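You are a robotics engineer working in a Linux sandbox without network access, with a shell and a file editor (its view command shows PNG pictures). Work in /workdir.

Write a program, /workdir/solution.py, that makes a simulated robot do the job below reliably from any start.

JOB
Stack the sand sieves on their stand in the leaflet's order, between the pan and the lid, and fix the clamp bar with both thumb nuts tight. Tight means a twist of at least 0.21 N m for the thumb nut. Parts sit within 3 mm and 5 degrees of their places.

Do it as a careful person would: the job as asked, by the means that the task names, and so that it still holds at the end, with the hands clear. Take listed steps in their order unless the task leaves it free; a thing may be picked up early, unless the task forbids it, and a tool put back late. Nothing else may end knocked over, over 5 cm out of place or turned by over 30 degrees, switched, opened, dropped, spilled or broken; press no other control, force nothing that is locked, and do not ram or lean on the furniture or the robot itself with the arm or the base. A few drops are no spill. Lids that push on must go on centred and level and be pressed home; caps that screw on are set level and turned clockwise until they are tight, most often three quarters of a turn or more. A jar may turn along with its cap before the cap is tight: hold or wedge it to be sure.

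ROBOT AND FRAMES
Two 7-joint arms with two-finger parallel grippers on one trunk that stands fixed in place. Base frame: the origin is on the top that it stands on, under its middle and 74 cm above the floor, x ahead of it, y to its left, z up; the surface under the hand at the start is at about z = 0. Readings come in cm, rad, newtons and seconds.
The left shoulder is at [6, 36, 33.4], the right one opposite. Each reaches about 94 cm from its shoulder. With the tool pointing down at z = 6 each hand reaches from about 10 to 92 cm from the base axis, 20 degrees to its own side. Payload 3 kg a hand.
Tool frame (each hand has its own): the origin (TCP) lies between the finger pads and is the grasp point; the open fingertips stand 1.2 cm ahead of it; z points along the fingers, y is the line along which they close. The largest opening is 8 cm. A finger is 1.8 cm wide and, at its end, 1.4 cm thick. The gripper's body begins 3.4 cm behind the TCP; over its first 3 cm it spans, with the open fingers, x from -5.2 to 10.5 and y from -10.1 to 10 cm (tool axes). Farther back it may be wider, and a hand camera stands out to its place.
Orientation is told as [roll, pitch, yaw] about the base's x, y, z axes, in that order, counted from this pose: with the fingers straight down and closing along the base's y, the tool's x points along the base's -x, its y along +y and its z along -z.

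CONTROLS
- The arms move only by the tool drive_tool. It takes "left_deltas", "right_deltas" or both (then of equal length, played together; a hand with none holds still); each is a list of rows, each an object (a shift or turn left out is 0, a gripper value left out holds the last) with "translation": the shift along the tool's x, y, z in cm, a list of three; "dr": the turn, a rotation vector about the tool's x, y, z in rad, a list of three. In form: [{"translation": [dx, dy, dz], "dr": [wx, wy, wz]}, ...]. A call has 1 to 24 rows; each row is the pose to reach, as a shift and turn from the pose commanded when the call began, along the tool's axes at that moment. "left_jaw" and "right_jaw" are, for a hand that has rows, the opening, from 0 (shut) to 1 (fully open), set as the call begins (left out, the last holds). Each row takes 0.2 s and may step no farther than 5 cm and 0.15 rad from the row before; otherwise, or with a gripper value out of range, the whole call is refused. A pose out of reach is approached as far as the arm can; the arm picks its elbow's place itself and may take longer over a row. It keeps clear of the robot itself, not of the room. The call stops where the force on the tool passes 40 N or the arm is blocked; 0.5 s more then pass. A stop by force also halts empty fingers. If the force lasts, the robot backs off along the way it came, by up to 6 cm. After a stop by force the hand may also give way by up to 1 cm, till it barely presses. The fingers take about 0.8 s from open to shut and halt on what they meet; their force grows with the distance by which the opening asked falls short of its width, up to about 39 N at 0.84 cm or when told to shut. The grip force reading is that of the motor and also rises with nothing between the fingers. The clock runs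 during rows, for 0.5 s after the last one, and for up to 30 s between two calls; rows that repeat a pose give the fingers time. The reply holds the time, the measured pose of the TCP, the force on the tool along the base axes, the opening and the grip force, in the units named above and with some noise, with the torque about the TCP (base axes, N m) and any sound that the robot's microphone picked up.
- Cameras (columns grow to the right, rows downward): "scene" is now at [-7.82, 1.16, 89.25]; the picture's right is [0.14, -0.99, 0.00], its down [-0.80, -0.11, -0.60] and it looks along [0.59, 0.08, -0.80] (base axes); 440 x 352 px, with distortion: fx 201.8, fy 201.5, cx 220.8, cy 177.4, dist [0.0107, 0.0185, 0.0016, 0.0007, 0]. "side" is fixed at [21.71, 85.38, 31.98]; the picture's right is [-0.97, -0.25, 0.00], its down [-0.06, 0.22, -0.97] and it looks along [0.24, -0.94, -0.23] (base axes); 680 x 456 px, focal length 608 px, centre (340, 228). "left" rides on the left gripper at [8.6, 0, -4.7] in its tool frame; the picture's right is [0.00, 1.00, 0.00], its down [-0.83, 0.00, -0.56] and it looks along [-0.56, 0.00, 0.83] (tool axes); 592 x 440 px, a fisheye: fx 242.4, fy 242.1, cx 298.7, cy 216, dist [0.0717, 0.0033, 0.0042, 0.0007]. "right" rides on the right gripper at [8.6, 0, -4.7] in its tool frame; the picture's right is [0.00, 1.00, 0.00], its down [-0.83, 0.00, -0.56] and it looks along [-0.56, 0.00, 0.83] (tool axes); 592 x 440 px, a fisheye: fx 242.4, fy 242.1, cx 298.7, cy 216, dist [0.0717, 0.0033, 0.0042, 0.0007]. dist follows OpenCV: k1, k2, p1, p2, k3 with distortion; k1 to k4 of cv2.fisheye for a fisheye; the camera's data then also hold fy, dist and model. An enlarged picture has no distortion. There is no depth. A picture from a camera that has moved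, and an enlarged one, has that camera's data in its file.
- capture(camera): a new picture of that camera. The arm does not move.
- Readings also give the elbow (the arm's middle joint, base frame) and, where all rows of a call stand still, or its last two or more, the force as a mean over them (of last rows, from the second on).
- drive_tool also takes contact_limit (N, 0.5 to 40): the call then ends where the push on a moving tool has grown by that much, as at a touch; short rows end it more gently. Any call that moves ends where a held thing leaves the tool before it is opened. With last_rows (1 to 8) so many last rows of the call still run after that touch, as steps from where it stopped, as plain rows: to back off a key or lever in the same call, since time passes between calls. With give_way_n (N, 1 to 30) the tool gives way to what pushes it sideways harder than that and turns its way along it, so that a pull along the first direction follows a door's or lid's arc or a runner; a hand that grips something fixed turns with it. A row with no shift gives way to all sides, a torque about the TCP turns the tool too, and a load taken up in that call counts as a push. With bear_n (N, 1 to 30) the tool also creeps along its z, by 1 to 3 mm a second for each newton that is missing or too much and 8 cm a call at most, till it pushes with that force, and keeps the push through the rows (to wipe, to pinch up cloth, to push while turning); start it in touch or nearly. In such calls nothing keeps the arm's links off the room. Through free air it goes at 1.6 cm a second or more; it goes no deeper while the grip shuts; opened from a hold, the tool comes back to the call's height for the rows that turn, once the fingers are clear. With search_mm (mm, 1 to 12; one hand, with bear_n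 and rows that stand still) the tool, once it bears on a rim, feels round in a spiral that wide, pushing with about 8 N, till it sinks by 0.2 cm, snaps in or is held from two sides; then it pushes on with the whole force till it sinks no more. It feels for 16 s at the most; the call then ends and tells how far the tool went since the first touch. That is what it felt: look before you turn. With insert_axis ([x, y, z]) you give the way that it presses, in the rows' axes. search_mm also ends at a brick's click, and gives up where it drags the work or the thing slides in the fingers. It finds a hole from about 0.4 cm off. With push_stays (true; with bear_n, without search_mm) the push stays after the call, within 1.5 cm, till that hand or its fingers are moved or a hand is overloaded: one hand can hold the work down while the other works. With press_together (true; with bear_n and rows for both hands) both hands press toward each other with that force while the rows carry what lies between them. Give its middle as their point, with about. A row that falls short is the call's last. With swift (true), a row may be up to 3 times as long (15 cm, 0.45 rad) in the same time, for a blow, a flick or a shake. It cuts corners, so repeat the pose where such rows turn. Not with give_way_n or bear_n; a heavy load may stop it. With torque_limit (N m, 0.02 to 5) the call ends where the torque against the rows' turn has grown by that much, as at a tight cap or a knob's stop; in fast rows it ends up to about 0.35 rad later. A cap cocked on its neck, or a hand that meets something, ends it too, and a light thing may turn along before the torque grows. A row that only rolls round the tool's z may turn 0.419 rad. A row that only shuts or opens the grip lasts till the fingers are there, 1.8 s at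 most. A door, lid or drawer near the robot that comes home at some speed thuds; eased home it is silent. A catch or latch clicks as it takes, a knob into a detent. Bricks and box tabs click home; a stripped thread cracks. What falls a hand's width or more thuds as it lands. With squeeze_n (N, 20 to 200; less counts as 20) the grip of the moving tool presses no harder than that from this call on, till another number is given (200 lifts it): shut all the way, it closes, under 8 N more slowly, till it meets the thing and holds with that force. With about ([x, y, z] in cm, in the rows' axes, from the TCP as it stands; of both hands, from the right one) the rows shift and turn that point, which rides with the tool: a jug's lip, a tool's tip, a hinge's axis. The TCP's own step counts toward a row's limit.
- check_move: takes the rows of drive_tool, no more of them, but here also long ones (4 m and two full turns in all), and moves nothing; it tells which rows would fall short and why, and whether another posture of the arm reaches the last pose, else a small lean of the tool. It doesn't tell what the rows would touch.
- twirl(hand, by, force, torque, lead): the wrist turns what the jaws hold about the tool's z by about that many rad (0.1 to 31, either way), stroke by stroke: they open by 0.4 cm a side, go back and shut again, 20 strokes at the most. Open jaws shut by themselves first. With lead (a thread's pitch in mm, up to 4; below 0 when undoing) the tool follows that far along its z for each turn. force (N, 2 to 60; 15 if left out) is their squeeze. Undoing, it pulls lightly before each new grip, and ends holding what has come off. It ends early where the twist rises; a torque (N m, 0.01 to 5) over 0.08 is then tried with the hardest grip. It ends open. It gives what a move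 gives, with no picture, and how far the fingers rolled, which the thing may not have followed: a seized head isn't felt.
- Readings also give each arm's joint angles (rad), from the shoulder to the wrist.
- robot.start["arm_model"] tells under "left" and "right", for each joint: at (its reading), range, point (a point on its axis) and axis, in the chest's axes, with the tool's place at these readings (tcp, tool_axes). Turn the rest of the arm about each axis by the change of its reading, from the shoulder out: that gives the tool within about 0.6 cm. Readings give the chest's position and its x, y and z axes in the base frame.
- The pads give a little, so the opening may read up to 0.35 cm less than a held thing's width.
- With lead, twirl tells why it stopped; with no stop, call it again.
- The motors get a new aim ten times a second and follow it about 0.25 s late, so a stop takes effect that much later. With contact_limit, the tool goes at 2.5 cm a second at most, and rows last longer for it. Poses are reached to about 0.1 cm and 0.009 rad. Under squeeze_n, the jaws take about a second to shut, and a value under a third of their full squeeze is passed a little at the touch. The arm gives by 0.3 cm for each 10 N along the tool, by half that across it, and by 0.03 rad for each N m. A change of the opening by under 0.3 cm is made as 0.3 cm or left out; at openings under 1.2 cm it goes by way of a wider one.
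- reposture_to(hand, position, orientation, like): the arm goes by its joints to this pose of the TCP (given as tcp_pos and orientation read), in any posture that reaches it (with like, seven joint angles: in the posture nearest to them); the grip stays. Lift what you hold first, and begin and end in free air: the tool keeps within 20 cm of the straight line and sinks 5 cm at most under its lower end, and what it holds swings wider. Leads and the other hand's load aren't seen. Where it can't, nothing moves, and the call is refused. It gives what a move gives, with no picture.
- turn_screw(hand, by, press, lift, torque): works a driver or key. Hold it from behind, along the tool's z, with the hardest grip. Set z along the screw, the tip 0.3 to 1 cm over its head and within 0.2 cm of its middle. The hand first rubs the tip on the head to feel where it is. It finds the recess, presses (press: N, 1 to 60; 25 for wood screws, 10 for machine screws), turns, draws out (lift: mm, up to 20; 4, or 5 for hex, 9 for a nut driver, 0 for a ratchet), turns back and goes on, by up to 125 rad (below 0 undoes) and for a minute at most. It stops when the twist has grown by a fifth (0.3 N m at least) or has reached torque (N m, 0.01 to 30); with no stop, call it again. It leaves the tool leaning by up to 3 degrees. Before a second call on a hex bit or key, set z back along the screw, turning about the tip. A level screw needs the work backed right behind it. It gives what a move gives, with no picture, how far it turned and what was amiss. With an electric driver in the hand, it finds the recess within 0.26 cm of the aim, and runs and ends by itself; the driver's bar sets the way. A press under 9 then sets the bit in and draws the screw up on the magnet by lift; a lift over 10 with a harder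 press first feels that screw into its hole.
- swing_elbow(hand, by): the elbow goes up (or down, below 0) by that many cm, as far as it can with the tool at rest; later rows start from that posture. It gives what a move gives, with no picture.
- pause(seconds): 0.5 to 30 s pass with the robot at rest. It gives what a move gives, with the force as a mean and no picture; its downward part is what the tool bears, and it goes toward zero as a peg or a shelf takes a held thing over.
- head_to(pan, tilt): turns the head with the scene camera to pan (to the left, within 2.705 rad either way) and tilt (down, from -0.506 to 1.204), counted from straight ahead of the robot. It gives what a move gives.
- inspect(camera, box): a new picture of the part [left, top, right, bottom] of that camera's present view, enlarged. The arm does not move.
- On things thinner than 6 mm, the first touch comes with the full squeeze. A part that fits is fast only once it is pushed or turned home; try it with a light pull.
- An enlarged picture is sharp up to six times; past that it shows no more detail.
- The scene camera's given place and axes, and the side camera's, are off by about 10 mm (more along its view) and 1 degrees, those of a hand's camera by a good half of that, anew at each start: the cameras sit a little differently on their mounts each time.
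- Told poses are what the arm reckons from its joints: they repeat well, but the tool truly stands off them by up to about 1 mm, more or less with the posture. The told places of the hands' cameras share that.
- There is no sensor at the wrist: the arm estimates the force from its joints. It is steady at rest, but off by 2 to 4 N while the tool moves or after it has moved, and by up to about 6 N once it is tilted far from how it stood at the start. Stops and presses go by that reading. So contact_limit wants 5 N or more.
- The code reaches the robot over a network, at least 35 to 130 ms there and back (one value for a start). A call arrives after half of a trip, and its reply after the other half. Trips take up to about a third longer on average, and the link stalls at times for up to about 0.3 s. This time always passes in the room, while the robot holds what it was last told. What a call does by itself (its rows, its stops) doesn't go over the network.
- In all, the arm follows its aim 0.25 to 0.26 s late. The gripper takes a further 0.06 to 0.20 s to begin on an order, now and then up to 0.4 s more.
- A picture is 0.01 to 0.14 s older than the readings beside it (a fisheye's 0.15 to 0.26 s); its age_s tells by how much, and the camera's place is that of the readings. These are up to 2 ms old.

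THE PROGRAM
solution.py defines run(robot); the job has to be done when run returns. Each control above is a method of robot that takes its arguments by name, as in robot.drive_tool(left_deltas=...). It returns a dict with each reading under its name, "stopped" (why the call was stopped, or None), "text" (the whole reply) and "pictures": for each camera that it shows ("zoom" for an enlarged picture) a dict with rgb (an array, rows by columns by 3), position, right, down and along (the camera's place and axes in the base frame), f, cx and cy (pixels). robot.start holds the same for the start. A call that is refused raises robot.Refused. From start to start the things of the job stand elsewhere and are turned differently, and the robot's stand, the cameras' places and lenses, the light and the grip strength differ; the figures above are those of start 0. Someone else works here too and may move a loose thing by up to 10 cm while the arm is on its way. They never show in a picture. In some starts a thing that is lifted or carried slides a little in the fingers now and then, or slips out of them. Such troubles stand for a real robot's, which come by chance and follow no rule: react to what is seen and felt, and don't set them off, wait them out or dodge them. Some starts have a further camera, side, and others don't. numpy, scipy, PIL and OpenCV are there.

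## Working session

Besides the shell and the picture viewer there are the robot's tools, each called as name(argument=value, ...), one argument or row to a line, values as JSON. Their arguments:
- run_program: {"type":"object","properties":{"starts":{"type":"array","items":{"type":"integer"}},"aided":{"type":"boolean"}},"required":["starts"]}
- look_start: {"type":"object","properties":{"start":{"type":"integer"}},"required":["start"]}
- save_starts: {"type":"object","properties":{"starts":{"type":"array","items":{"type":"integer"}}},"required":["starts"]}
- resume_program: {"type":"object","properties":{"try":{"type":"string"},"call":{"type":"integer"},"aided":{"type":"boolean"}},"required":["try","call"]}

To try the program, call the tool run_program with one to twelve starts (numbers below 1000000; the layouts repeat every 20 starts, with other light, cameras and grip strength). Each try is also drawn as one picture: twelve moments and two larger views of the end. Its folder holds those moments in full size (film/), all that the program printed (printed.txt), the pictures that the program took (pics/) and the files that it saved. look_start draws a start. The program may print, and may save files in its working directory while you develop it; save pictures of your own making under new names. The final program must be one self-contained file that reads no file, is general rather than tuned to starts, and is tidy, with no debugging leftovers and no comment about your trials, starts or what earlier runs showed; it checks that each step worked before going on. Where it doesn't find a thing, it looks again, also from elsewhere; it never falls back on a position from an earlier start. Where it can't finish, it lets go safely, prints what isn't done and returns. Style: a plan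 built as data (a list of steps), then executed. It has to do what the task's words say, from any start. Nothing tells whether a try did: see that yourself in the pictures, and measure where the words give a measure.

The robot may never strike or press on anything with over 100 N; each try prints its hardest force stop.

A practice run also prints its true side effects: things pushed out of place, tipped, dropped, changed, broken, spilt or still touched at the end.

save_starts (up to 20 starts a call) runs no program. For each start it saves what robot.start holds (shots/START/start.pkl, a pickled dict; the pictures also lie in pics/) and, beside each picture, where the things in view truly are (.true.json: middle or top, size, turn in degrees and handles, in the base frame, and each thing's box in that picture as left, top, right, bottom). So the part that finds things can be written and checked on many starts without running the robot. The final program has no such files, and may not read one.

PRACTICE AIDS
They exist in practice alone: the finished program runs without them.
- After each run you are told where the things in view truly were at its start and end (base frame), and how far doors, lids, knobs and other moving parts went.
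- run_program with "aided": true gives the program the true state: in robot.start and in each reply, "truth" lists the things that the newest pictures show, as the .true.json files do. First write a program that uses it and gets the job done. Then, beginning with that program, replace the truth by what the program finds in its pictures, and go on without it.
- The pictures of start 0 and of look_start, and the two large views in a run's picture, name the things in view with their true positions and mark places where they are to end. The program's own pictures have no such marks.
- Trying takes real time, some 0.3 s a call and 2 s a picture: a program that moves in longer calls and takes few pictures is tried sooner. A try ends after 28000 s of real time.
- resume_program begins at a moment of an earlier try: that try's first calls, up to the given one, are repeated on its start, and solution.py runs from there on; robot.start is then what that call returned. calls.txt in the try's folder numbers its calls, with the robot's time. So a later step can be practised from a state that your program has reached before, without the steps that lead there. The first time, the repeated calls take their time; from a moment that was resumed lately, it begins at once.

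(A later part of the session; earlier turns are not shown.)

```bash
cd /workdir; sed -n 261,721p src/f_job.py
```

```text
    def search_part(self, kind):
        """Looks for a part from one place after another, beginning on the side where its board lies."""
        first = self.left if kind in SIEVES.values() else self.right
        for (x, y, heading), arm in product(LOOKOUTS, (first, self.other(first))):
            if self.visit(arm, downward((x, y * arm.sign, 28), np.radians(heading) * arm.sign)):
                whole = arm.look()
                self.survey(arm, whole)
                if kind in self.handled - {BAR}:
                    parts = [Part(kind, guess) for guess in tumbled_candidates(whole, kind, carry(arm.tool, [-3, 0, 0]))]
                    self.survey_tumbled(arm, [part for part in parts if self.may_lie_at(part.pose) and self.is_new(part)][:6], 0)
                if any(part.kind is kind for part in self.loose):
                    return
        self.handled.add(kind)
        raise Trouble(f"the {kind.name} is nowhere to be seen")

    # ---- picking up

    def ways_to_seat(self, seat, kind):
        """The tool's ways down to where a part is to sit."""
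        angles = {BAR: (0, np.pi), NUT: np.radians(np.arange(0, 360, 30))}.get(kind, PASSING_ANGLES)
        ends = [downward(seat[:3, 3] - UP * kind.grip_depth, yaw_of(seat) + angle) for angle in angles]
        rolls = np.linspace(0, STARTING_ROLL, 4) if kind is NUT else [0]
        return [[at_height(end, HOVER), *[end @ level((0, 0, 0), roll) for roll in rolls]] for end in ends]

    def grasp_of(self, part, tool):
        """The pose, turned like that tool, for gripping an upright part at its top or a tumbled one by its waist."""
        axes = tool[:3, :3]
        if not part.tumbled:
            return pose(carry(part.pose, [part.grip_at, 0, 0]) - UP * part.kind.grip_depth, axes)
        floor = max(part.lowest(), self.stack_top() * self.room.on_stand(part.pose))
        tips = part.waist()[2] + 1.2 * axes[2, 2] - 0.9 * abs(axes[2, 0])
        return pose(part.waist() - axes[:, 2] * max(0.55, (tips - floor - 0.3) / axes[2, 2]), axes)

    def ways_down(self, arm, part, grasp):
        """Ways down to a grasp on the table, each with a cost; none where the open hand has no room."""
        hand = carry(grasp, [*PALM, *[(0, side * (part.width() + JAW_ROOM + 1.6) / 2, 0) for side in (-1, 1)]])
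        posts = [(point, other.kind.radius, point[2]) for other in self.loose if other is not part for point in other.outline()]
        posts += [(point, 2, STAND_TOP) for point in carry(self.room.stand, STAND_BORDER)]
        room = min(3, *[gap_to_post(hand, *post).min() for post in posts])
        outward, cost = (grasp[:3, 3] - arm.chain.shoulder) * [1, 1, 0], 0.2 * (3 - room)
        high, low, lowest = (at_height(grasp, z + max(0, grasp[2, 3] - 3.6)) for z in (10.5, 7.7, 6.3))
        if room < 1.2:
            return []
        if np.linalg.norm(outward) < 21.5:
            return [([shifted(low, 22.5 * unit(outward) - outward), lowest, grasp], cost)]
        return [([high, grasp], cost), ([low, grasp], cost + 0.2)]

    def ways_to_grasp(self, arm, part):
        """Ways down to a loose part, each with a cost."""
        kind, yaw = part.kind, yaw_of(part.pose)
        if self.room.on_stand(part.pose):
            seat = level(part.pose[:3, 3], yaw if kind is BAR else yaw_of(self.room.stand))
            grasps = [self.grasp_of(part, way[0]) for way in self.ways_to_seat(seat, kind)]
            return [([at_height(grasp, HOVER), grasp], 3 * abs(grasp[:3, 1] @ part.pose[:3, 2])) for grasp in grasps]
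        if kind is BAR:
            angles = [(yaw, 0, 0), (yaw + np.pi, 0, 0)]
        elif part.tumbled:
            angles = righting_angles(part.pose)
        else:
            labelled, headings = kind in SIEVES.values(), np.radians(np.arange(0, 360, 20))
            angles = [(yaw + angle, 0, 0) for angle in PASSING_ANGLES if labelled]
            angles += [(heading, 0, 1.5 * labelled) for heading in headings]
            angles += [(heading, DODGING_LEAN, 5) for heading in headings]
        return [(way, cost + more) for heading, lean, cost in angles
                for way, more in self.ways_down(arm, part, self.grasp_of(part, downward((0, 0, 0), heading, lean)))]

    def plan_grasp(self, kind):
        """The arm, part, posture and way that serve best to fetch a part of this kind for its seat."""
        ways, options = [], [(np.inf,)]
        for arm in self.arms:
            seating = min(self.plan_way(arm, way, kind.spheres())[1] for way in self.ways_to_seat(self.seat(), kind))
            for part in [part for part in self.loose if part.kind is kind]:
                stretch = max(0, np.linalg.norm((part.pose[:3, 3] - arm.chain.shoulder)[:2]) - 45) / 20
                ways += [(seating + stretch + cost, arm, part, way) for way, cost in self.ways_to_grasp(arm, part)]
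        for cost, arm, part, way in sorted(ways, key=lambda option: option[0]):
            if cost < min(option[0] for option in options):
                joints, effort = self.plan_way(arm, way, kind.spheres())
                options.append((cost + effort, arm, part, joints, way))
        return cheapest(options, f"no hand can take the {kind.name} from where it lies to its place")

    def follow(self, arm, joints, way):
        """Takes the hand along a way, up to its last pose but one."""
        self.travel(arm, joints, way[0])
        for before, above in zip(way, way[1:-1]):
            arm.way_out.append(before)
            arm.glide(above, None)

    def reach_over(self, kind):
        """Brings a hand over a part of this kind and gives the arm, the part and the pose of the grasp."""
        for _ in range(6):
            if not any(part.kind is kind for part in self.loose):
                self.search_part(kind)
            arm, part, joints, way = self.plan_grasp(kind)
            self.follow(arm, joints, way)
            arm.set_jaws(part.width() + JAW_ROOM, 1)
            planned = part.pose
            if not self.look_closely(arm, part):
                self.loose.clear()
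                continue
            turns_along = kind is BAR or not (part.tumbled or self.room.on_stand(planned))
            twist = wrap(yaw_of(part.pose) - yaw_of(planned), np.pi) * turns_along
            slope = np.cross(UP, part.pose[:3, 2]) * part.pose[2, 2] * (kind is BAR)
            grasp = self.grasp_of(part, nudged(way[-1], np.r_[0, 0, 0, UP * twist + slope]))
            if apart(part.pose, planned) < 1.0 and abs(twist) < 0.2:
                if arm.can_drive(grasp):
                    return arm, part, grasp
                arm.chain.shunned.append(arm.joints)
        raise Trouble(f"no hand got over the {kind.name}")

    def grip(self, arm, part, grasp):
        """Lowers the open fingers round a part and shuts them."""
        kind, above = part.kind, at_height(grasp, arm.aim[2, 3])
        arm.glide(above, None)
        arm.way_out.append(above)
        touched = arm.drive(grasp, contact_limit=10)
        lowest = arm.tool[2, 3] + 0.2 if touched else 0
        if lowest > grasp[2, 3] + 0.8:
            raise Trouble(f"the hand met something on its way down to the {kind.name}")
        if touched:
            arm.glide(at_height(grasp, lowest), None)
        if not self.look_closely(arm, part, 0.8) or apart(self.grasp_of(part, grasp), grasp) > 0.7:
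            raise Trouble(f"the {kind.name} is not between the fingers")
        grasp = self.grasp_of(part, grasp)
        arm.glide(shifted(arm.aim, (at_height(grasp, max(grasp[2, 3], lowest)) - arm.tool)[:3, 3]))
        self.handled.add(kind)
        arm.set_jaws(0, 5)
        if not arm.grips(part):
            shut_to = arm.opening
            arm.set_jaws(part.width() + JAW_ROOM)
            raise Trouble(f"the fingers shut to {shut_to} cm on the {kind.name}")
        inside = np.linalg.inv(arm.tool) @ part.pose
        yaw = yaw_of(FINGERS_DOWN @ inside[:3, :3])
        yaw -= wrap(yaw, np.pi) if kind is BAR else 0
        axes = turn([0, -swivel_of(inside), 0]) @ FINGERS_DOWN @ turn(UP * yaw)
        arm.held, part.in_hand = part, pose(inside[:3, 3] * [1, 0, 1], axes)

    def pick_up(self, kind):
        arm, part, grasp = self.reach_over(kind)
        self.grip(arm, part, grasp)
        self.loose.remove(part)
        if not part.tumbled and grasp[2, 2] < -0.99 and not self.room.on_stand(part.pose):
            self.homes.append(replace(part))
        self.back_out(arm)
        return arm

    def release(self, arm):
        part, arm.held = arm.held, None
        part.pose = arm.tool @ part.in_hand
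        arm.set_jaws(part.width() + 1.2)
        return part

    def put_back(self, arm):
        """Sets the held part down where one like it has lain, as upright as the hand can lean."""
        self.back_out(arm)
        part, options = arm.held, []
        for home in [home for home in self.homes if (home.kind is BAR) == (part.kind is BAR)]:
            taken = any(np.linalg.norm((other.outline() - home.waist())[:, :2], axis=1).min()
                        < other.kind.radius + part.kind.radius for other in self.loose)
            for angle in () if taken else np.radians(np.arange(0, 360, 180 if part.kind is BAR else 20)):
                tool = downward((0, 0, 0), yaw_of(home.pose) + angle, np.clip(swivel_of(part.in_hand), *LEANS))
                part.pose = tool @ part.in_hand
                tool = shifted(tool, [*(home.waist() - part.waist())[:2], home.lowest() - part.lowest()])
                for way, cost in self.ways_down(arm, part, tool):
                    joints, effort = self.plan_way(arm, way)
                    options.append((cost + effort + apart(tool, arm.tool) / 40, joints, way))
        joints, way = cheapest(options, f"there is no place to set the {part.kind.name} down")
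        self.follow(arm, joints, way)
        arm.way_out.append(arm.aim)
        if not arm.drive(shifted(way[-1], UP), contact_limit=10):
            arm.drive(shifted(way[-1], -0.4 * UP), step=0.4, contact_limit=7)
        self.release(arm)
        self.back_out(arm)
        if tilt_of(part.pose) < 0.3:
            self.loose.append(Part(part.kind, level(part.pose[:3, 3], yaw_of(part.pose))))

    def hand_over(self, giver):
        """Turns an upside-down part over in the air and has the other hand take it from above."""
        taker, kind, options = self.other(giver), giver.held.kind, []
        for place, heading in product(MEETING_PLACES, np.radians(np.arange(0, 360, 45))):
            offer = level(place, heading) @ np.linalg.inv(giver.held.in_hand)
            offering, cost = self.plan_way(giver, [offer])
            for side in (-1, 1) if np.isfinite(cost) else ():
                towards = side * offer[:3, 0 if kind is BAR else 1]
                part = Part(kind, level(place, np.arctan2(towards[1], towards[0])), grip_at=4.8 * (kind is BAR))
                grasp = self.grasp_of(part, downward(place, yaw_of(part.pose)))
                way, room = [shifted(grasp, 7 * UP), grasp], replace(self.room, other_arm=giver.chain.spheres(offering))
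                taking, effort = plan_posture(taker.chain, room, taker.joints, way)
                options.append((cost + effort, offering, offer, taking, way[0], part))
        offering, offer, taking, above, part = cheapest(options, f"the hands can't meet to pass the {kind.name}")
        self.travel(giver, offering, offer)
        taker.set_jaws(kind.grip_width + JAW_ROOM, 1)
        self.swing_to(taker, taking, above)
        if not self.look_closely(taker, part):
            raise Trouble(f"the {kind.name} is not seen upright in the {giver.side} hand")
        twist = wrap(yaw_of(part.pose) - yaw_of(above), np.pi) * (kind is BAR)
        self.grip(taker, part, self.grasp_of(part, level((0, 0, 0), twist) @ above))
        self.release(giver)
        self.back_out(taker)

    def fetch(self, kind):
        """Has a hand hold a part of this kind upright, and gives that arm. A tumbled part is righted first."""
        for _ in range(5):
            arm = self.busy_arm() if self.busy_arm().held else self.pick_up(kind)
            swivel = abs(swivel_of(arm.held.in_hand))
            if swivel > UPSIDE_DOWN:
                self.hand_over(arm)
            elif swivel > 0.2 or arm.held.tumbled or arm.held.grip_at:
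                self.put_back(arm)
            else:
                return arm
        raise Trouble(f"the {kind.name} does not come to lie upright")

    # ---- setting down on the stand

    def look_at_held(self, arm, view=None):
        """Measures how the part sits in the fingers."""
        part = arm.held
        part.pose = arm.tool @ part.in_hand
        view = view or arm.look(part.outline(), part.kind.radius + 0.8)
        place = find_held(view, part.kind, arm.tool, part.in_hand, arm.posts()) if arm.grips(part) else None
        if place is None:
            raise Trouble(f"the {part.kind.name} is not seen in the fingers")
        part.pose, part.in_hand = place, np.linalg.inv(arm.tool) @ place

    def look_at_stand(self, arm):
        guess = self.room.stand
        view = arm.look(carry(guess, 2 * UP), 7.5)
        stack = [(*guess[:2, 3], PAN.radius + 0.1, 0, self.stack_top())] if self.stack else []
        stand, agreement = fit_stand(view, guess, stack, 0, WIDE_REACHES)
        say('  stand', '%.2f' % agreement, (stand - guess)[:2, 3])
        if agreement < 0.5:
            raise Trouble("the stand is not where it was")
        self.room.stand = stand

    def look_at_studs(self, arm, sides):
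        """Measures the stand anew by these studs, from either side of the held part, which would hide them."""
        over, guesses = arm.aim, carry(self.room.stand, [[side * ROD_OFFSET, 0, STUD_TOP] for side in sides])
        sightings = [[] for _ in sides]
        for aside in (over @ pose([0, y, 0]) for y in (-6.5, 6.5)):
            if arm.can_drive(aside):
                arm.glide(aside, None)
                for guess, seen in zip(guesses, sightings):
                    view = arm.look(guess, 1.5)
                    stud = find_stud(view, guess)
                    seen += [] if stud is None else [(view.camera[:3, 3], stud)]
        arm.glide(over, None)
        if not all(sightings):
            raise Trouble("a stud is not where it was")
        studs = np.array([crossing(seen, STUD_TOP) for seen in sightings])
        twist = angle_about(UP, guesses[1] - guesses[0], studs[1] - studs[0]) if len(sides) > 1 else 0
        self.room.stand = nudged(self.room.stand, [*(studs - guesses).mean(0)[:2], 0, 0, 0, twist])

    def hover(self, arm, seat, kind):
        """Brings the hand over a seat, with a sieve's labels facing as the leaflet shows them where it can."""
        options = []
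        for way in self.ways_to_seat(seat, kind):
            joints, cost = self.plan_way(arm, way)
            if np.isfinite(cost):
                if kind is NUT:
                    cost += 3 * max(0, STARTING_ROLL + 0.3 - arm.chain.roll_room(joints))
                elif arm.held.label_seen:
                    cost += 2 * abs(wrap(yaw_of(way[-1] @ arm.held.in_hand) - yaw_of(seat), np.pi))
                options.append((cost, joints, way[0]))
        self.travel(arm, *cheapest(options, f"the {arm.side} hand can't get over the {kind.name}'s place"))

    def misfit(self, arm, seat):
        """The held part's offset from its seat."""
        return (arm.tool @ arm.held.in_hand - seat)[:3, 3]

    def aligned(self, arm, seat, lift):
        """The aim that puts the held part level and so far over the seat, allowing for how the arm lags its aim."""
        place = arm.tool @ arm.held.in_hand
        twist = np.cross(place[:3, 2], UP)
        if arm.held.kind is BAR:
            twist += UP * wrap(yaw_of(seat) - yaw_of(place), np.pi)
        shift = seat[:3, 3] + UP * lift - turn(twist) @ (place - arm.tool)[:3, 3] - arm.tool[:3, 3]
        return nudged(arm.aim, np.r_[shift, twist])

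    def take_back(self, arm, reason):
        name = arm.held.kind.name
        self.put_back(arm)
        raise Trouble(f"the {name} {reason}")

    def check_grip(self, arm, view=None):
        """Looks at the held part, and takes it back if the hand would have to lean too far to set it level."""
        self.look_at_held(arm, view)
        kind, swivel = arm.held.kind, abs(swivel_of(arm.held.in_hand))
        depth = max(STUD_TOP - self.seat()[2, 3], 2.5)
        if swivel > (0.04 if kind is NUT else max(0.4 / depth, 0.035)):
            self.take_back(arm, f"swivelled in the fingers by {np.degrees(swivel):.0f} degrees")

    def bring(self):
        """Has a hand hold the part in work level over its seat."""
        kind = self.wanted[0]
        arm = self.fetch(kind)
        self.hover(arm, self.seat(), kind)
        if kind is BAR or kind is NUT:
            self.look_at_studs(arm, self.stud_sides if kind is BAR else [self.stud_sides[-self.wanted.count(NUT)]])
        else:
            self.look_at_stand(arm)
        self.check_grip(arm)
        arm.glide(self.aligned(arm, self.seat(), self.misfit(arm, self.seat())[2]), None)
        arm.way_out.append(arm.aim)
        return arm

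    def sight_seat(self, arm):
        """Lowers the held part, and measures it and the rim that is to take it in one view."""
        seat, part = self.seat(), arm.held
        arm.glide(self.aligned(arm, seat, 4))
        view = arm.look([seat[:3, 3] + 4 * UP, seat[:3, 3] - part.kind.rise * UP], 3.8)
        self.check_grip(arm, view)
        top = part.pose[2, 3]
        hidden = hiding([*arm.posts(), *rod_posts(self.room.stand), (*part.pose[:2, 3], 2.85, top - 2.8, top)])
        below, place = self.stack[-1] if self.stack else None, at_height(seat, self.stack_top() if self.stack else 0)
        for edges, reaches in ((below.edges if below else RING, WIDE_REACHES), (below.fine_edges if below else RING, FINE_REACHES)):
            place, agreement = fit(view, edges, below.tint if below else GREY, place, np.array([0.3, 0.3, 0.02, 0, 0, 0]),
                                   reaches, hidden)
        offset = (place - seat)[:3, 3] * [1, 1, 0]
        say('  sight', part.in_hand[:3, 3], '%.1f' % np.degrees(swivel_of(part.in_hand)), offset[:2], '%.2f' % agreement)
        distance = np.linalg.norm(offset)
        return shifted(seat, offset * (1 - PLAY / distance)) if agreement > 0.35 and PLAY < distance < 0.6 else seat

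    def lower_onto(self, arm, seat, lift):
        """Lines the held part up so far over the seat and lowers it, feeling for the way in if it is caught."""
        for more in (0.9, 0.5, 0.2, 0):
            arm.glide(self.aligned(arm, seat, lift + more))
        say('  homed', self.misfit(arm, seat))
        arm.drive(shifted(arm.aim, -UP * (self.misfit(arm, seat)[2] + 0.4)), step=0.2, contact_limit=7)
        say('  touch', self.misfit(arm, seat), arm.force)
        if self.misfit(arm, seat)[2] > SEATED:
            arm.press(9, search_mm=4)
            say('  search', self.misfit(arm, seat), arm.force)
        if not arm.grips(arm.held):
            raise Trouble(f"the {arm.held.kind.name} left the fingers")
        if self.misfit(arm, seat)[2] > SEATED:
            self.take_back(arm, "did not go down onto its seat")

    def let_go(self, arm):
        """Opens the fingers, lifts them off the part and notes where it lies."""
        part = self.release(arm)
        arm.glide(shifted(arm.aim, UP * min(5, arm.way_out[-1][2, 3] - arm.aim[2, 3])))
        if not self.look_closely(arm, part, 1.0):
            raise Trouble(f"the {part.kind.name} is not seen where it was set down")
        self.loose.append(part)

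    def lies_at(self, seat, within):
        return next((part for part in self.loose
                     if part.kind is self.wanted[0] and np.linalg.norm((part.pose - seat)[:3, 3]) < within), None)

    def stack_next(self):
        """Sets the next part on the stack, unless it sits there already."""
        def seated():
            part = self.lies_at(self.seat(), 1)
            if part: say('  after', part.kind.name, (part.pose - self.seat())[:3, 3], '%.1f' % np.degrees(tilt_of(part.pose)))
            return part and np.abs((part.pose - self.seat())[:3, 3]).max() < 0.3 and tilt_of(part.pose) < SEATED_TILT and part

        kind = self.wanted[0]
        if not seated():
            arm = self.bring()
            if kind is BAR:
                self.lower_onto(arm, self.seat(), 2.7)
            else:
                self.lower_onto(arm, self.sight_seat(arm), 0.85)
            if np.linalg.norm(self.misfit(arm, self.seat())[:2]) > 0.15:
                arm.drive(self.aligned(arm, self.seat(), self.misfit(arm, self.seat())[2]), step=0.1, contact_limit=8)
            self.let_go(arm)
        part = seated()
        if not part:
            raise Trouble(f"the {kind.name} does not sit square on the stand")
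        self.loose.remove(part)
        self.stack.append(self.wanted.pop(0))

    # ---- the thumb nuts

    def start_nut(self):
        """Sets a nut on the next stud and turns it onto the thread."""
        arm = self.bring()
        self.lower_onto(arm, at_height(self.seat(), STUD_TOP + NUT.rise - LEAD_IN), LEAD_IN + 0.3)
        nut, arm.held = arm.held, None
        try:
            arm.press(6, STARTING_ROLL, about=[nut.in_hand[0, 3], 0, 0])
        finally:
            nut.pose = arm.tool @ nut.in_hand
            arm.set_jaws(NUT.grip_width + 1.3)
        return nut

    def centre_on_nut(self, arm, seat, guess):
        """Puts the open fingers round the nut on a stud and gives its pose."""
        nut = Part(NUT, guess)
        if not self.look_closely(arm, nut, 1.2) or apart(nut.pose, seat) > 1.5:
            raise Trouble("no nut is seen on the stud")
        say('  nut', (nut.pose - seat)[:3, 3], (np.linalg.inv(arm.tool) @ nut.pose)[:3, 3], '%.1f' % np.degrees(tilt_of(nut.pose)))
        upright = downward(nut.pose[:3, 3], yaw_of(arm.aim))
        if arm.tool[2, 3] > nut.pose[2, 3] + 1:
            arm.glide(at_height(upright, arm.aim[2, 3]))
            arm.way_out.append(arm.aim)
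            arm.glide(upright)
            return self.centre_on_nut(arm, seat, nut.pose)
        for _ in range(3):
            if np.linalg.norm((nut.pose - arm.tool)[:3, 3]) > 0.05:
                arm.glide(nudged(arm.aim, np.r_[(nut.pose - arm.tool)[:3, 3], np.cross(arm.tool[:3, 2], -UP)]))
        arm.way_out = [at_height(arm.aim, HOVER)]
        return nut.pose

    def tighten(self, number, nut=None):
        """Turns the nut on a stud until it lies on the bar and takes the torque."""
        seat, arm = self.nut_seat(number), self.busy_arm()
        if apart(arm.tool, seat) > 1.5 or not arm.way_out:
            arm = min(self.arms, key=lambda arm: min(self.plan_way(arm, way)[1] for way in self.ways_to_seat(seat, NUT)))
            self.hover(arm, seat, NUT)
            arm.set_jaws(NUT.grip_width + 1.3, 1)
        guess, tight, torques = nut.pose if nut else seat, False, list(TORQUES)
        for _ in range(9):
            high = (self.centre_on_nut(arm, seat, guess) - seat)[2, 3]
            if tight and high < SEATED:
                return self.back_out(arm)
            tight = arm.twirl(2 * np.pi * max(high, 0) / THREAD_PITCH + 4, torques[0])
            say('  twirl', tight, '%.2f' % high, torques[0])
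            guess = level(arm.tool[:3, 3])
            if high < SEATED and len(torques) > 1:
                torques.pop(0)
        raise Trouble("the nut does not come tight on the bar")

    def screw_on_next(self):
        nut = self.lies_at(self.seat(), 1.5)
        if nut:
            self.loose.remove(nut)
        self.tighten(2 - self.wanted.count(NUT), nut or self.start_nut())
        self.wanted.pop(0)

    # ---- troubles

    def recover(self):
        """Frees the hands after a trouble and looks anew at the stand, and on it for the part in work."""
        for arm in self.arms:
            arm.wait(1.0)
            if not arm.parked:
                arm.chain.shunned.append(arm.joints)
            if arm.held and not arm.grips(arm.held):
                arm.held = None
            self.back_out(arm)
        if self.room.stand is not None:
            self.loose.clear()
            self.search_stand()
            if self.wanted and not self.busy_arm().held:
                part = Part(self.wanted[0], shifted(self.seat(), 0.3 * UP))
                if self.look_closely(self.busy_arm(), part, 2.0):
                    self.loose.append(part)
                elif part.kind in self.handled - {BAR, NUT}:
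                    self.survey_tumbled(self.busy_arm(), [replace(part, pose=shifted(part.pose, UP))], self.stack_top() - 0.5)

    def give_up(self):
        for arm in self.arms:
            with suppress(Trouble, self.robot.Refused):
                if arm.held:
                    self.put_back(arm)
        with suppress(Trouble, self.robot.Refused):
            self.clear_hands()
```

```bash
cd /workdir; cat src/c_vision.py
```

```text
# ---------------------------------------------------------------- seeing

DISTINCT = 3.5
WIDE_REACHES, FINE_REACHES = (0.5, 0.35, 0.25, 0.15, 0.1, 0.08), (0.12, 0.08, 0.06, 0.06)
ATTITUDES = [turn(UP * 2.39996 * k) @ turn([0, np.arccos(1 - k / 150), 0]) for k in range(301)]    # upright to upside down


class View:
    """A picture with its camera. The mount corrects the camera's told place (3) and axes (3)."""

    def __init__(self, picture, mount=np.zeros(6)):
        left, _, right = np.linalg.svd(np.array([picture["right"], picture["down"], picture["along"]]).T)
        self.told = pose(picture["position"], left @ right)
        self.focal = np.array([picture["f"], picture.get("fy", picture["f"])])
        self.centre = np.array([picture["cx"], picture["cy"]])
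        self.fisheye = picture["dist"] if picture.get("model") == "fisheye" else None
        self.image = cv2.GaussianBlur(picture["rgb"].astype(np.float32), (0, 0), 0.7)
        self.size = np.array(self.image.shape[1::-1])
        self.camera = None
        self.remount(mount)

    def remount(self, mount):
        self.camera = self.told @ pose(mount[:3], turn(mount[3:]))
        return self

    def project(self, points):
        ray = (points - self.camera[:3, 3]) @ self.camera[:3, :3]
        if self.fisheye is None:
            return ray[..., :2] / np.maximum(ray[..., 2:], 0.1) * self.focal + self.centre
        side = np.hypot(ray[..., 0], ray[..., 1]) + 1e-9
        angle = np.arctan2(side, ray[..., 2])
        bent = angle * np.polyval([*self.fisheye[::-1], 1], angle ** 2)
        return ray[..., :2] * (bent / side)[..., None] * self.focal + self.centre

    def shows(self, pixels, border=3):
        inside = np.all((pixels > border) & (pixels < self.size - border), -1)
        if self.fisheye is not None:
            inside &= np.linalg.norm((pixels - self.centre) / self.focal, axis=-1) < 1.15
        return inside

    def sample(self, pixels):
        pixels = np.atleast_2d(np.clip(pixels, -9, 9999) - 0.5).astype(np.float32)
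        grid = pixels if pixels.ndim == 3 else pixels[None]
        colours = cv2.remap(self.image, grid, None, cv2.INTER_LINEAR, borderMode=cv2.BORDER_REPLICATE)
        return colours.reshape(*pixels.shape[:-1], 3)

    def colours(self, points):
        return self.sample(self.project(points))

    def from_above(self, middle, half, z, cell):
        """The level plane at z as a picture (x down the rows, y along them), and what of it is in view."""
        steps = np.arange(-round(half / cell), round(half / cell) + 1) * cell
        x, y = np.meshgrid(middle[0] + steps, middle[1] + steps, indexing="ij")
        pixels = self.project(np.dstack([x, y, np.full_like(x, z)]))
        return self.sample(pixels), self.shows(pixels), np.dstack([x, y])


def hue_and_saturation(colours):
    hsv = cv2.cvtColor(np.float32(colours).reshape(1, -1, 3) / 255, cv2.COLOR_RGB2HSV)
    return hsv[0, :, 0].reshape(np.shape(colours)[:-1]), hsv[0, :, 1].reshape(np.shape(colours)[:-1])


def hue_shares(colours, vivid):
    """For each of the named hues, the share of the colours that are vivid and nearest to it."""
    hue, saturation = hue_and_saturation(colours)
    nearest = np.argmin([np.abs(wrap(hue - named, 360)) for named in HUES.values()], 0)
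    return {name: np.mean((nearest == number) & (saturation > vivid)) for number, name in enumerate(HUES)}


def hiding(posts):
    """A test for which points a view can't see for upright cylinders, each given as (x, y, radius, bottom, top)."""
    def hidden(view, points):
        sight = view.camera[:3, 3] - points
        behind = np.zeros(len(points), bool)
        for x, y, radius, bottom, top in posts:
            nearest = np.sum(([x, y] - points[:, :2]) * sight[:, :2], 1) / np.sum(sight[:, :2] ** 2, 1)
            low, high = (np.clip((z - points[:, 2]) / sight[:, 2], 0, 1) for z in (bottom, top))
            passing = points[:, :2] + np.clip(nearest, low, high)[:, None] * sight[:, :2]
            behind |= (np.linalg.norm(passing - [x, y], axis=1) < radius) & (high > 0)
        return behind

    return hidden


class EdgeTrace:
    """The edges that a picture shows within reach of where a model expects them."""

    def __init__(self, view, edges, place, tint, reach, hidden=None):
        points, normals = carry(place, edges[:, :3]), edges[:, 3:6] @ place[:3, :3].T
        pixels = view.project(points)
        along = view.project(points + 0.01 * tangents(edges) @ place[:3, :3].T) - pixels
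        across = np.c_[along[:, 1], -along[:, 0]] / (np.linalg.norm(along, axis=1)[:, None] + 1e-12)
        across *= np.sign(np.sum((view.project(points + 0.01 * normals) - pixels) * across, 1))[:, None]
        self.scale = np.median(np.linalg.norm(along, axis=1)) / 0.01
        span = int(np.clip(reach * self.scale, 2, 60))
        offsets = np.arange(-max(span, 14) - 1.5, max(span, 14) + 1.6, 0.5)
        colours = view.sample(pixels[:, None] + offsets[None, :, None] * across[:, None])
        profile, change, offsets = colours @ np.float32(tint), colours[:, :-2] - colours[:, 2:], offsets[1:-1]
        drop = np.where(np.abs(edges[:, [6]]) < 1, np.abs(change).max(2), change @ np.float32(tint) * edges[:, [6]])
        peaks = (drop[:, 1:-1] >= drop[:, :-2]) & (drop[:, 1:-1] > drop[:, 2:]) & (np.abs(offsets[1:-1]) <= span + 0.5)
        best = np.argmax(peaks * drop[:, 1:-1] * np.exp(-(offsets[1:-1] / span) ** 2), 1) + 1
        before, peak, after = (drop[np.arange(len(best)), best + k] for k in (-1, 0, 1))
        between = np.clip(0.5 * (before - after) / np.minimum(before - 2 * peak + after, -1e-6), -1, 1)
        facing = (np.sum(normals * (view.camera[:3, 3] - points), 1) > 0) | (edges[:, 7] != ROUND_WALL)
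        expected = facing & view.shows(pixels, span) & (True if hidden is None else ~hidden(view, points))
        found = expected & (peak > 0.8 + 0.015 * np.abs(profile).mean(1)) & peaks.any(1) & (np.abs(offsets[best]) <= span + 1)
        self.wanted = max(expected.sum(), min(0.5 * facing.sum(), 55))
        self.distinct = (peak > DISTINCT * np.median(np.abs(drop), 1))[found]
        self.view, self.points, self.across = view, edges[found, :3], across[found]
        self.pixels = (pixels + (offsets[best] + between / 2)[:, None] * across)[found]

    def misses(self, place):
        """How far the model's edges lie off the picture's, in pixels."""
        return np.sum((self.view.project(carry(place, self.points)) - self.pixels) * self.across, 1)

    def agreement(self, place):
        """The share of the model's edges that lie on edges which stand out from the grain round them."""
        return np.sum(self.distinct & (np.abs(self.misses(place)) < max(0.7, 0.035 * self.scale))) / self.wanted


def settle(misses, values, spread, tolerance):
    """Robust least squares, drawn to zero values with the given spreads."""
    for _ in range(4):
        now = misses(values)
        slopes = np.array([(misses(values + 1e-5 * e) - now) / 1e-5 for e in np.eye(len(values))]).T
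        weights = 1 / (tolerance ** 2 + now ** 2)
        normal = slopes.T @ (slopes * weights[:, None]) + np.diag(spread ** -2.0)
        values = values - np.linalg.solve(normal, slopes.T @ (weights * now) + values / spread ** 2)
    return values


def nudged(place, change):
    return pose(place[:3, 3] + change[:3], turn(change[3:]) @ place[:3, :3])


def fit_views(sights, tint, guess, spread, reaches, hidden=None, axes=np.eye(3)):
    """The pose at which edges match their views, given as (view, edges), and the share of them that does.

    spread tells how far the pose may differ from the guess, along and about the axes.
    """
    def moved(change):
        return nudged(guess, np.r_[axes @ change[:3], axes @ change[3:]])

    def misses(change):
        return np.concatenate([trace.misses(moved(change)) for trace in traces])

    spread, change = np.maximum(spread, 1e-5), np.zeros(6)
    for reach in reaches:
        traces = [EdgeTrace(view, edges, moved(change), tint, reach, hidden) for view, edges in sights]
        change = settle(misses, change, spread, max(0.5, 0.2 * reach * traces[0].scale))
    return moved(change), np.mean([trace.agreement(moved(change)) for trace in traces])


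def fit(view, edges, *how):
    return fit_views([(view, edges)], *how)


def spot(view, edges, tint, middle, half, z, yaws=(0.0,), count=1, cell=0.1):
    """The best matches of a level model with its origin at z, in a square: (score, pose), best first."""
    edges = edges[edges[:, 6] != 0]
    margin = int(np.linalg.norm(edges[:, :2], axis=1).max() / cell) + 2
    scores = 0
    for height in np.unique(edges[:, 2]):
        colours, shown, places = view.from_above(middle, half + margin * cell, z + height, cell)
        shade = cv2.GaussianBlur(colours @ np.float32(tint), (0, 0), 0.8)
        slopes = np.array(np.gradient(shade))
        slopes *= shown / (np.hypot(*slopes) + 0.7 + 0.025 * colours.mean(2))
        layer = []
        for yaw in yaws:
            rows, turned = edges[edges[:, 2] == height], turn(UP * yaw)[:2, :2].T
            kernel = np.zeros((2 * margin + 1, 2 * margin + 1, 2), np.float32)
            cells = np.round(rows[:, :2] @ turned / cell).astype(int) + margin
            np.add.at(kernel, tuple(cells.T), -rows[:, [6]] * rows[:, 3:5] @ turned)
            layer.append(sum(cv2.filter2D(np.float32(slopes[k]), -1, kernel[..., k]) for k in (0, 1)))
        scores = scores + np.array(layer)[:, margin:-margin, margin:-margin] / len(edges)
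    best, places = scores.max(0), places[margin:-margin, margin:-margin]
    matches = []
    for _ in range(count):
        i, j = np.unravel_index(best.argmax(), best.shape)
        matches.append((best[i, j], level([*places[i, j], z], yaws[scores[:, i, j].argmax()])))
        best[np.linalg.norm(places - places[i, j], axis=2) < 2.0] = -1
    return matches


def looks_like(view, kind, place, vivid=0.3):
    """Whether the colours at a pose are those of this kind of part. Glare may pale a level face, so walls count too."""
    def colours(*rings):
        return view.colours(carry(place, np.vstack([circle(*ring)[:, :3] for ring in rings])))

    def median(*ring):
        return np.median(colours(ring), 0)

    if kind is BAR:
        face = np.median(view.colours(carry(place, oblong(5, -0.6, 0.6)[:, :3])), 0)
        return np.ptp(face) < 12 + 0.15 * face.max() and face.max() < 170
    if kind is LID and unit(view.camera[:3, 3] - place[:3, 3]) @ place[:3, 2] > 0.3:
        disc = median(2.3, -1.85)
        return hue_and_saturation(disc)[1] < 0.4 and median(0.5, -0.3).mean() < 0.65 * disc.mean()
    if kind is LID:
        return hue_and_saturation(median(2.6, -2.1))[1] < 0.3
    if kind is PAN:
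        return (hue_and_saturation(median(2.57))[1] < 0.4
                and not any(looks_like(view, sieve, place, 0.4) for sieve in SIEVES.values()))
    rings = [(0.95, -0.3)] if kind is NUT else [(2.57, -0.3), (2.42, -0.9), (2.75, -0.9)]
    return hue_shares(colours(*rings), vivid)[kind.colour] > 0.3


def shows_pad(view, place):
    """Whether the clamp bar's red pad is on the face that is seen."""
    return hue_shares(view.colours(carry(place, circle(0.5, BAR.rise - BAR_THICKNESS)[:, :3])), 0.5)["red"] > 0.5


def candidates(view, kind, middle, half, z, count):
    """Poses in a square where a part of this kind may lie, the likeliest first."""
    yaws = np.radians(np.arange(0, 180, 2)) if kind is BAR else (0.0,)
    matches = spot(view, kind.edges, kind.tint, middle, half, z, yaws, count, 0.1 if half < 8 else 0.15)
    return [place for score, place in matches if score > 0.12]


def hiding_part(kind, place, posts):
    knob = [(*place[:2, 3], 0.85, place[2, 3] - 2, place[2, 3] - 0.5)] if kind is LID else []
    return hiding([*posts, *knob])


def find_part(view, kind, guess, half, posts=()):
    """The pose of a part that lies within so many cm of the guess, or None."""
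    spread = np.array([0.5, 0.5, 0.5, 0.04, 0.04, 0.05 if kind is BAR else 0])
    guesses, fits = [guess], []
    for place in candidates(view, kind, guess[:2, 3], half, guess[2, 3], 3):
        yaw = wrap(yaw_of(place) - yaw_of(guess), np.pi) if kind is BAR else 0
        guesses.append(level(place[:3, 3], yaw_of(guess) + yaw))
    for place in guesses:
        hidden = hiding_part(kind, place, posts)
        rough = fit(view, kind.edges, kind.tint, place, spread, WIDE_REACHES, hidden)[0]
        fits += [fit(view, kind.fine_edges, kind.tint, rough, spread, FINE_REACHES, hidden),
                 fit(view, kind.fine_edges, kind.tint, place, spread, WIDE_REACHES, hidden)]
    fits = [(place, agreement) for place, agreement in fits if agreement > (0.65 if kind is BAR else 0.45)
            and abs((place - guess)[2, 3]) < 1.2 and looks_like(view, kind, place)]
    say('  find', kind.name, '%.2f' % max([a for _, a in fits] + [0]))
    return max(fits, key=lambda match: match[1], default=[None])[0]


def find_held(view, kind, tool, in_hand, posts):
    """The pose of a part between the pads, where it may have slid or swivelled, or None."""
    spread = np.array([0.5, 0.1, 0.5, 0.003, 0.1, 0.01 if kind is BAR else 0])

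    def match(x, z, pitch, reaches):
        guess = tool @ pose([x, 0, z], turn([0, pitch, 0])) @ in_hand
        return fit(view, kind.fine_edges, kind.tint, guess, spread, reaches, hiding_part(kind, guess, posts), tool[:3, :3])

    place, agreement = match(0, 0, 0, FINE_REACHES)
    if agreement < 0.7:
        slides = product((-0.6, -0.3, 0, 0.3, 0.6), (0, 0.3, 0.6, 0.9), (-0.15, 0, 0.15))
        slid = max((match(*slide, (0.25, *FINE_REACHES)) for slide in slides), key=lambda m: m[1])
        place, agreement = slid if slid[1] > agreement + 0.08 else (place, agreement)
    say('  held', kind.name, '%.2f' % agreement)
    return place if agreement > 0.35 else None


def shown_edges(view, kind, place):
    """The edges of a round part in any attitude, but for those that it hides from the view itself."""
    eye, spacing = carry(np.linalg.inv(place), view.camera[:3, 3]), kind.radius / 8
    rows = [circle(radius, z, count=int(2 * np.pi * radius / spacing), bright=0) for radius, z in kind.profile if radius]
    for upper, lower in zip(kind.profile, kind.profile[1:]):
        wall = np.linspace(upper, lower, max(0, int((upper[1] - lower[1]) / spacing)) + 2)[1:-1]
        for (radius, z), side in product(wall[wall[:, 0] < np.hypot(*eye[:2])], (-1, 1)):
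            outward = bearing(np.arctan2(eye[1], eye[0]) + side * np.arccos(radius / np.hypot(*eye[:2])))
            rows.append([*(radius * outward + z * UP), *outward, 0, UP_WALL])
    edges = np.vstack(rows)
    section = cv2.fillPoly(np.zeros((300, 300), np.uint8), [np.int32(np.array(kind.profile) * [50, -50] + 100)], 1)
    rays = edges[:, None, :3] + np.arange(0.05, 6, 0.1)[:, None] * (eye - edges[:, None, :3]) / np.linalg.norm(eye)
    cells = np.clip(np.int32([100.5 - 50 * rays[..., 2], 101.5 + 50 * np.hypot(rays[..., 0], rays[..., 1])]), 0, 299)
    return edges[~cv2.erode(section, np.ones((3, 3)))[tuple(cells)].any(1)]


def centred(kind, middle, attitude):
    return pose(middle, ATTITUDES[attitude]) @ pose(UP * kind.height() / 2)


def spot_tumbled(view, kind, middle, half):
    """How well a round part matches in each attitude and at each place in a level square, and those places."""
    def doubled(directions):
        """Directions at twice their angles, so that an edge is the same whichever side is the brighter."""
        return np.float32(np.stack([directions[0] ** 2 - directions[1] ** 2, 2 * directions[0] * directions[1]], -1))

    cell, margin, eye = kind.radius / 18, 36, view.camera[:3, 3]
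    colours, shown, places = view.from_above(middle, half + margin * cell, middle[2], cell)
    slopes = np.array(np.gradient(cv2.GaussianBlur(colours, (0, 0), 0.7), axis=(0, 1)))
    weights = shown / (np.sum(slopes ** 2, (0, 3)) + 3 * (0.7 + 0.025 * colours.mean(2)) ** 2)
    grain, scores = np.float32(doubled(slopes).sum(2) * weights[..., None]), []
    for attitude in range(len(ATTITUDES)):
        place = centred(kind, middle, attitude)
        edges = shown_edges(view, kind, place)
        sights = [carry(place, edges[:, :3] + step * tangents(edges)) - eye for step in (0, 0.01)]
        here, further = ((eye - middle + sight * (middle - eye)[2] / sight[:, [2]])[:, :2].T for sight in sights)
        kernel = np.zeros((2 * margin + 1, 2 * margin + 1, 2), np.float32)
        np.add.at(kernel, tuple(np.clip(np.round(here / cell).astype(int) + margin, 0, 2 * margin)),
                  -doubled(further - here) / np.hypot(*(further - here))[:, None])
        kernel = cv2.GaussianBlur(kernel, (0, 0), 0.8)
        scores.append(cv2.matchTemplate(grain, kernel / np.linalg.norm(kernel), cv2.TM_CCORR).ravel())
    places = places[margin:-margin, margin:-margin].reshape(-1, 2)
    return np.array(scores), np.c_[places, np.full(len(places), middle[2])]


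def tumbled_candidates(view, kind, middle):
    """Poses round a place where a round part may lie in any attitude, the likeliest first."""
    matches = []
    for x, y in product(range(-21, 22, 14), repeat=2):
        scores, places = spot_tumbled(view, kind, np.array([middle[0] + x, middle[1] + y, 0.5 + 0.6 * kind.radius]), 7)
        for _ in range(5):
            attitude, number = np.unravel_index(scores.argmax(), scores.shape)
            place = centred(kind, places[number], attitude)
            matches.append((scores.max() * sum(int(looks_like(view, kind, place, vivid)) for vivid in (0.15, 0.6)), place))
            scores[:, np.linalg.norm(places - places[number], axis=1) < kind.radius] = 0
    return [place for score, place in sorted(matches, key=lambda match: -match[0]) if score > 9]


def fit_tumbled(views, kind, place, posts):
    """The pose of a round part near a guess, the share of its edges that match, and a score among such poses."""
    hidden = hiding(posts)
    for reaches in ((0.2, 0.15, 0.12), (0.12, 0.1, 0.1)):
        sights = [(view, shown_edges(view, kind, place)) for view in views]
        place = fit_views(sights, kind.tint, place, np.repeat([0.3, 0.1], 3), reaches, hidden)[0]
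    share = np.mean([fit(*sight, kind.tint, place, np.repeat([0.1, 0.01], 3), (0.08, 0.06), hidden)[1] for sight in sights])
    return place, share, (share - 0.3) * sum(len(edges) for _, edges in sights)


def polish_tumbled(views, kind, place, posts):
    """Like fit_tumbled, for a guess that may be a cm off."""
    for step in (0.6, 0.3):
        match = max((fit_tumbled(views, kind, shifted(place, shift), posts)
                     for shift in product((0, -step, step), repeat=3)), key=lambda other: other[1])
        place = match[0]
    return match


def find_tumbled(views, kind, guess, half, posts):
    """The pose of a round part in any attitude within so many cm of the guess, or None."""
    middle = carry(guess, -UP * kind.height() / 2)
    scores, places = zip(*[spot_tumbled(view, kind, middle, half) for view in views])
    ranks, fits = np.argsort(-sum(score.max(1) for score in scores)), []
    for attitude in [0, len(ranks) - 1, *ranks[ranks < len(ranks) / 2][:8], *ranks[ranks > len(ranks) / 2][:8]]:
        sightings = [(view.camera[:3, 3], places[0][score[attitude].argmax()]) for view, score in zip(views, scores)]
        fits.append(fit_tumbled(views, kind, centred(kind, crossing(sightings, middle[2]), attitude), posts))
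    place, share, _ = max(fits, key=lambda match: match[2])
    if len(views) > 1:
        place, share, _ = max((polish_tumbled(views, kind, guess, posts) for guess in (place, overturned(place, kind.height()))),
                              key=lambda match: match[2])
    say('  tumbled', kind.name, len(views), '%.2f' % share, place[:3, 3], '%.0f' % np.degrees(tilt_of(place)))
    like = any(looks_like(view, kind, place) for view in views)
    return place if like and share > (0.45 if len(views) > 1 else 0.35) else None


def rod_posts(stand):
    return [(*carry(stand, [side * ROD_OFFSET, 0, 0])[:2], ROD_RADIUS + 0.08, 0, STUD_TOP) for side in (-1, 1)]


def fit_stand(view, guess, posts, rise, reaches):
    return fit(view, STAND_EDGES, GREY, guess, np.array([0.5, 0.5, rise, 0, 0, 0.05]), reaches,
               hiding([*posts, *rod_posts(guess)]))


def find_stand(view, middle, half, stack_top=0.0):
    """The stand's pose (x along its rods) and the share of its edges that match."""
    def contrast(place):
        sides = [view.colours(carry(place, STAND_EDGES[:, :3] + k * STAND_EDGES[:, 3:6] * STAND_EDGES[:, [6]]))
                 for k in (-0.15, 0.15)]
        return np.tanh(np.log((sides[0].sum(1) + 9) / (sides[1].sum(1) + 9))).mean()

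    fits = []
    for _, ring in spot(view, RING[:48] if stack_top else RING, GREY, middle, half, 0.0, count=4, cell=0.12):
        stack = [(*ring[:2, 3], 2.8, 0, stack_top)] if stack_top else []
        ring = fit(view, RING, GREY, ring, np.array([0.5, 0.5, 0.01 if stack else 1, 0, 0, 0]), WIDE_REACHES, hiding(stack))[0]
        guess = max((level(ring[:3, 3], yaw) for yaw in np.radians(np.arange(0, 360, 2))), key=contrast)
        fits += [fit_stand(view, guess @ level((0, 0, 0), half_turn), stack, 0.5, WIDE_REACHES[1:]) for half_turn in (0, np.pi)]
    return max(fits, key=lambda match: match[1])


def find_stud(view, guess):
    """The middle of a stud's top near the guess and at its height, or None."""
    steps = np.arange(-4, 5) * 0.15
    fits = [fit(view, STUD_EDGES, GREY, level(guess + [x, y, 0]), np.array([0.3, 0.3, 0, 0, 0, 0]), FINE_REACHES)
            for x, y in product(steps, steps)]
    place, agreement = max(fits, key=lambda match: match[1])
    return place[:3, 3] if agreement > 0.72 else None


def crossing(sightings, height):
    """The point nearest to lines of sight, each given as (camera, point), that lies at about that height."""
    normal, pull = np.diag([0, 0, 0.02]), UP * 0.02 * height
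    for camera, point in sightings:
        across = np.eye(3) - np.outer(unit(point - camera), unit(point - camera))
        normal, pull = normal + across, pull + across @ point
    return np.linalg.solve(normal, pull)


def label_heading(view, place):
    """Where a sieve's two labels face (to within a half turn), and whether an end of one was in view."""
    towards = view.camera[:3, 3] - place[:3, 3]
    facing = np.arctan2(towards[1], towards[0])
    angles = facing + np.radians(np.arange(-56, 56.1, 0.5))
    wall = np.array([[place[:3, 3] + 2.76 * bearing(a) - UP * depth for a in angles]
                     for depth in np.linspace(0.6, 1.3, 8)])
    paper = 1 - np.percentile(hue_and_saturation(view.colours(wall))[1], 25, axis=0)
    steps = np.convolve(paper, np.r_[np.ones(7), 0, -np.ones(7)] / 7, "valid")
    headings = np.radians(np.arange(0, 180, 0.5))
    scores = sum(-side * np.interp(wrap(headings + side * LABEL_HALF_ANGLE - facing, np.pi), angles[7:-7] - facing,
                                   steps, 0, 0) for side in (-1, 1))
    seen = scores.max() > 0.25 and np.hypot(*towards[:2]) > PAN.radius + 0.2 * towards[2]
    return (headings[scores.argmax()] if seen else facing + np.pi / 2), seen


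def warmth(colours):
    """High for the table's wood, low for paper and walls."""
    return (colours[..., 0] - colours[..., 2]) / (colours.sum(-1) + 30)


def table_reach(view, outward, least):
    """How far the table reaches in a direction, told by where its colour ends; the least where that doesn't show."""
    out, along = np.meshgrid(np.arange(least - 1, 100, 0.5), np.arange(-20, 20.1, 1), indexing="ij")
    sideways = np.cross(UP, outward)
    pixels = view.project(out[..., None] * outward + (along + view.camera[:3, 3] @ sideways)[..., None] * sideways)
    warm, shown = warmth(view.sample(pixels)), view.shows(pixels)
    steps = np.sort((warm[:-4] - warm[4:]) * (shown[:-4] & shown[4:]), 1)[:, 13:].mean(1)
    return out[2 + steps.argmax(), 0] if steps.max() > 0.03 else least


def find_leaflet(view):
    """The middle of the leaflet's lower edge, with x pointing behind it, and how it stands out from the table."""
    cell, reach = 0.25, 100
    colours, shown, places = view.from_above((55, 0), 55, 0.2, cell)
    paper, wood = np.percentile(warmth(colours)[shown], [25, 90])
    warm = np.float32(np.clip((warmth(colours) - paper) / (wood - paper), 0, 1))
    x, y = (np.mgrid[-reach:reach + 1, -reach:reach + 1] * cell)

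    def mean(image, region):
        return cv2.filter2D(image, -1, np.float32(region / region.sum()), borderType=cv2.BORDER_CONSTANT)

    best = (None, -1.0)
    for yaw in np.radians(np.arange(-30, 30.1, 1)):
        behind, aside = x * np.cos(yaw) + y * np.sin(yaw), y * np.cos(yaw) - x * np.sin(yaw)
        strip, within = np.abs(behind - 0.4) < 0.4, np.abs(aside) < LEAFLET_HALF
        ends = [mean(warm, strip & (np.abs(side * aside - LEAFLET_HALF - 1) < 1))
                - mean(warm, strip & (np.abs(side * aside - LEAFLET_HALF + 1) < 1)) for side in (-1, 1)]
        front = mean(warm, within & (np.abs(behind + 0.4) < 0.4)) - mean(warm, within & strip)
        scores = (3 * np.min([front, *ends], 0) + front + sum(ends)) / 6 * (mean(np.float32(shown), strip) > 0.99)
        if scores.max() > best[1]:
            best = (level([*places[np.unravel_index(scores.argmax(), scores.shape)], 0], yaw), scores.max())
    return best


def on_leaflet(leaflet, to_right, upward):
    return carry(leaflet, np.stack([upward * np.sin(LEAFLET_LEAN), -to_right, upward * np.cos(LEAFLET_LEAN)], -1))


def read_leaflet(view, leaflet):
    """The sieves' colours in the order of the leaflet's steps, or None where they can't be made out."""
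    page = view.colours(on_leaflet(leaflet, *np.mgrid[-17:17:0.5, 12:25:0.5])).reshape(-1, 3)
    paper = np.median(page[page.sum(1) > np.median(page.sum(1))], 0)
    order, patch = [], np.mgrid[-2:2.01:0.1, -1.6:1.61:0.1]
    for to_right, upward in LEAFLET_SIEVE_CELLS:
        drawing = view.colours(on_leaflet(leaflet, to_right + patch[0], upward + patch[1]))
        shares = hue_shares(drawing * paper.mean() / paper, 0.3)
        order.append(max(shares, key=shares.get))
        if shares[order[-1]] < max(0.12, 0.6 * sum(shares.values())):
            return None
    return order if len(set(order)) == len(SIEVES) else None
```

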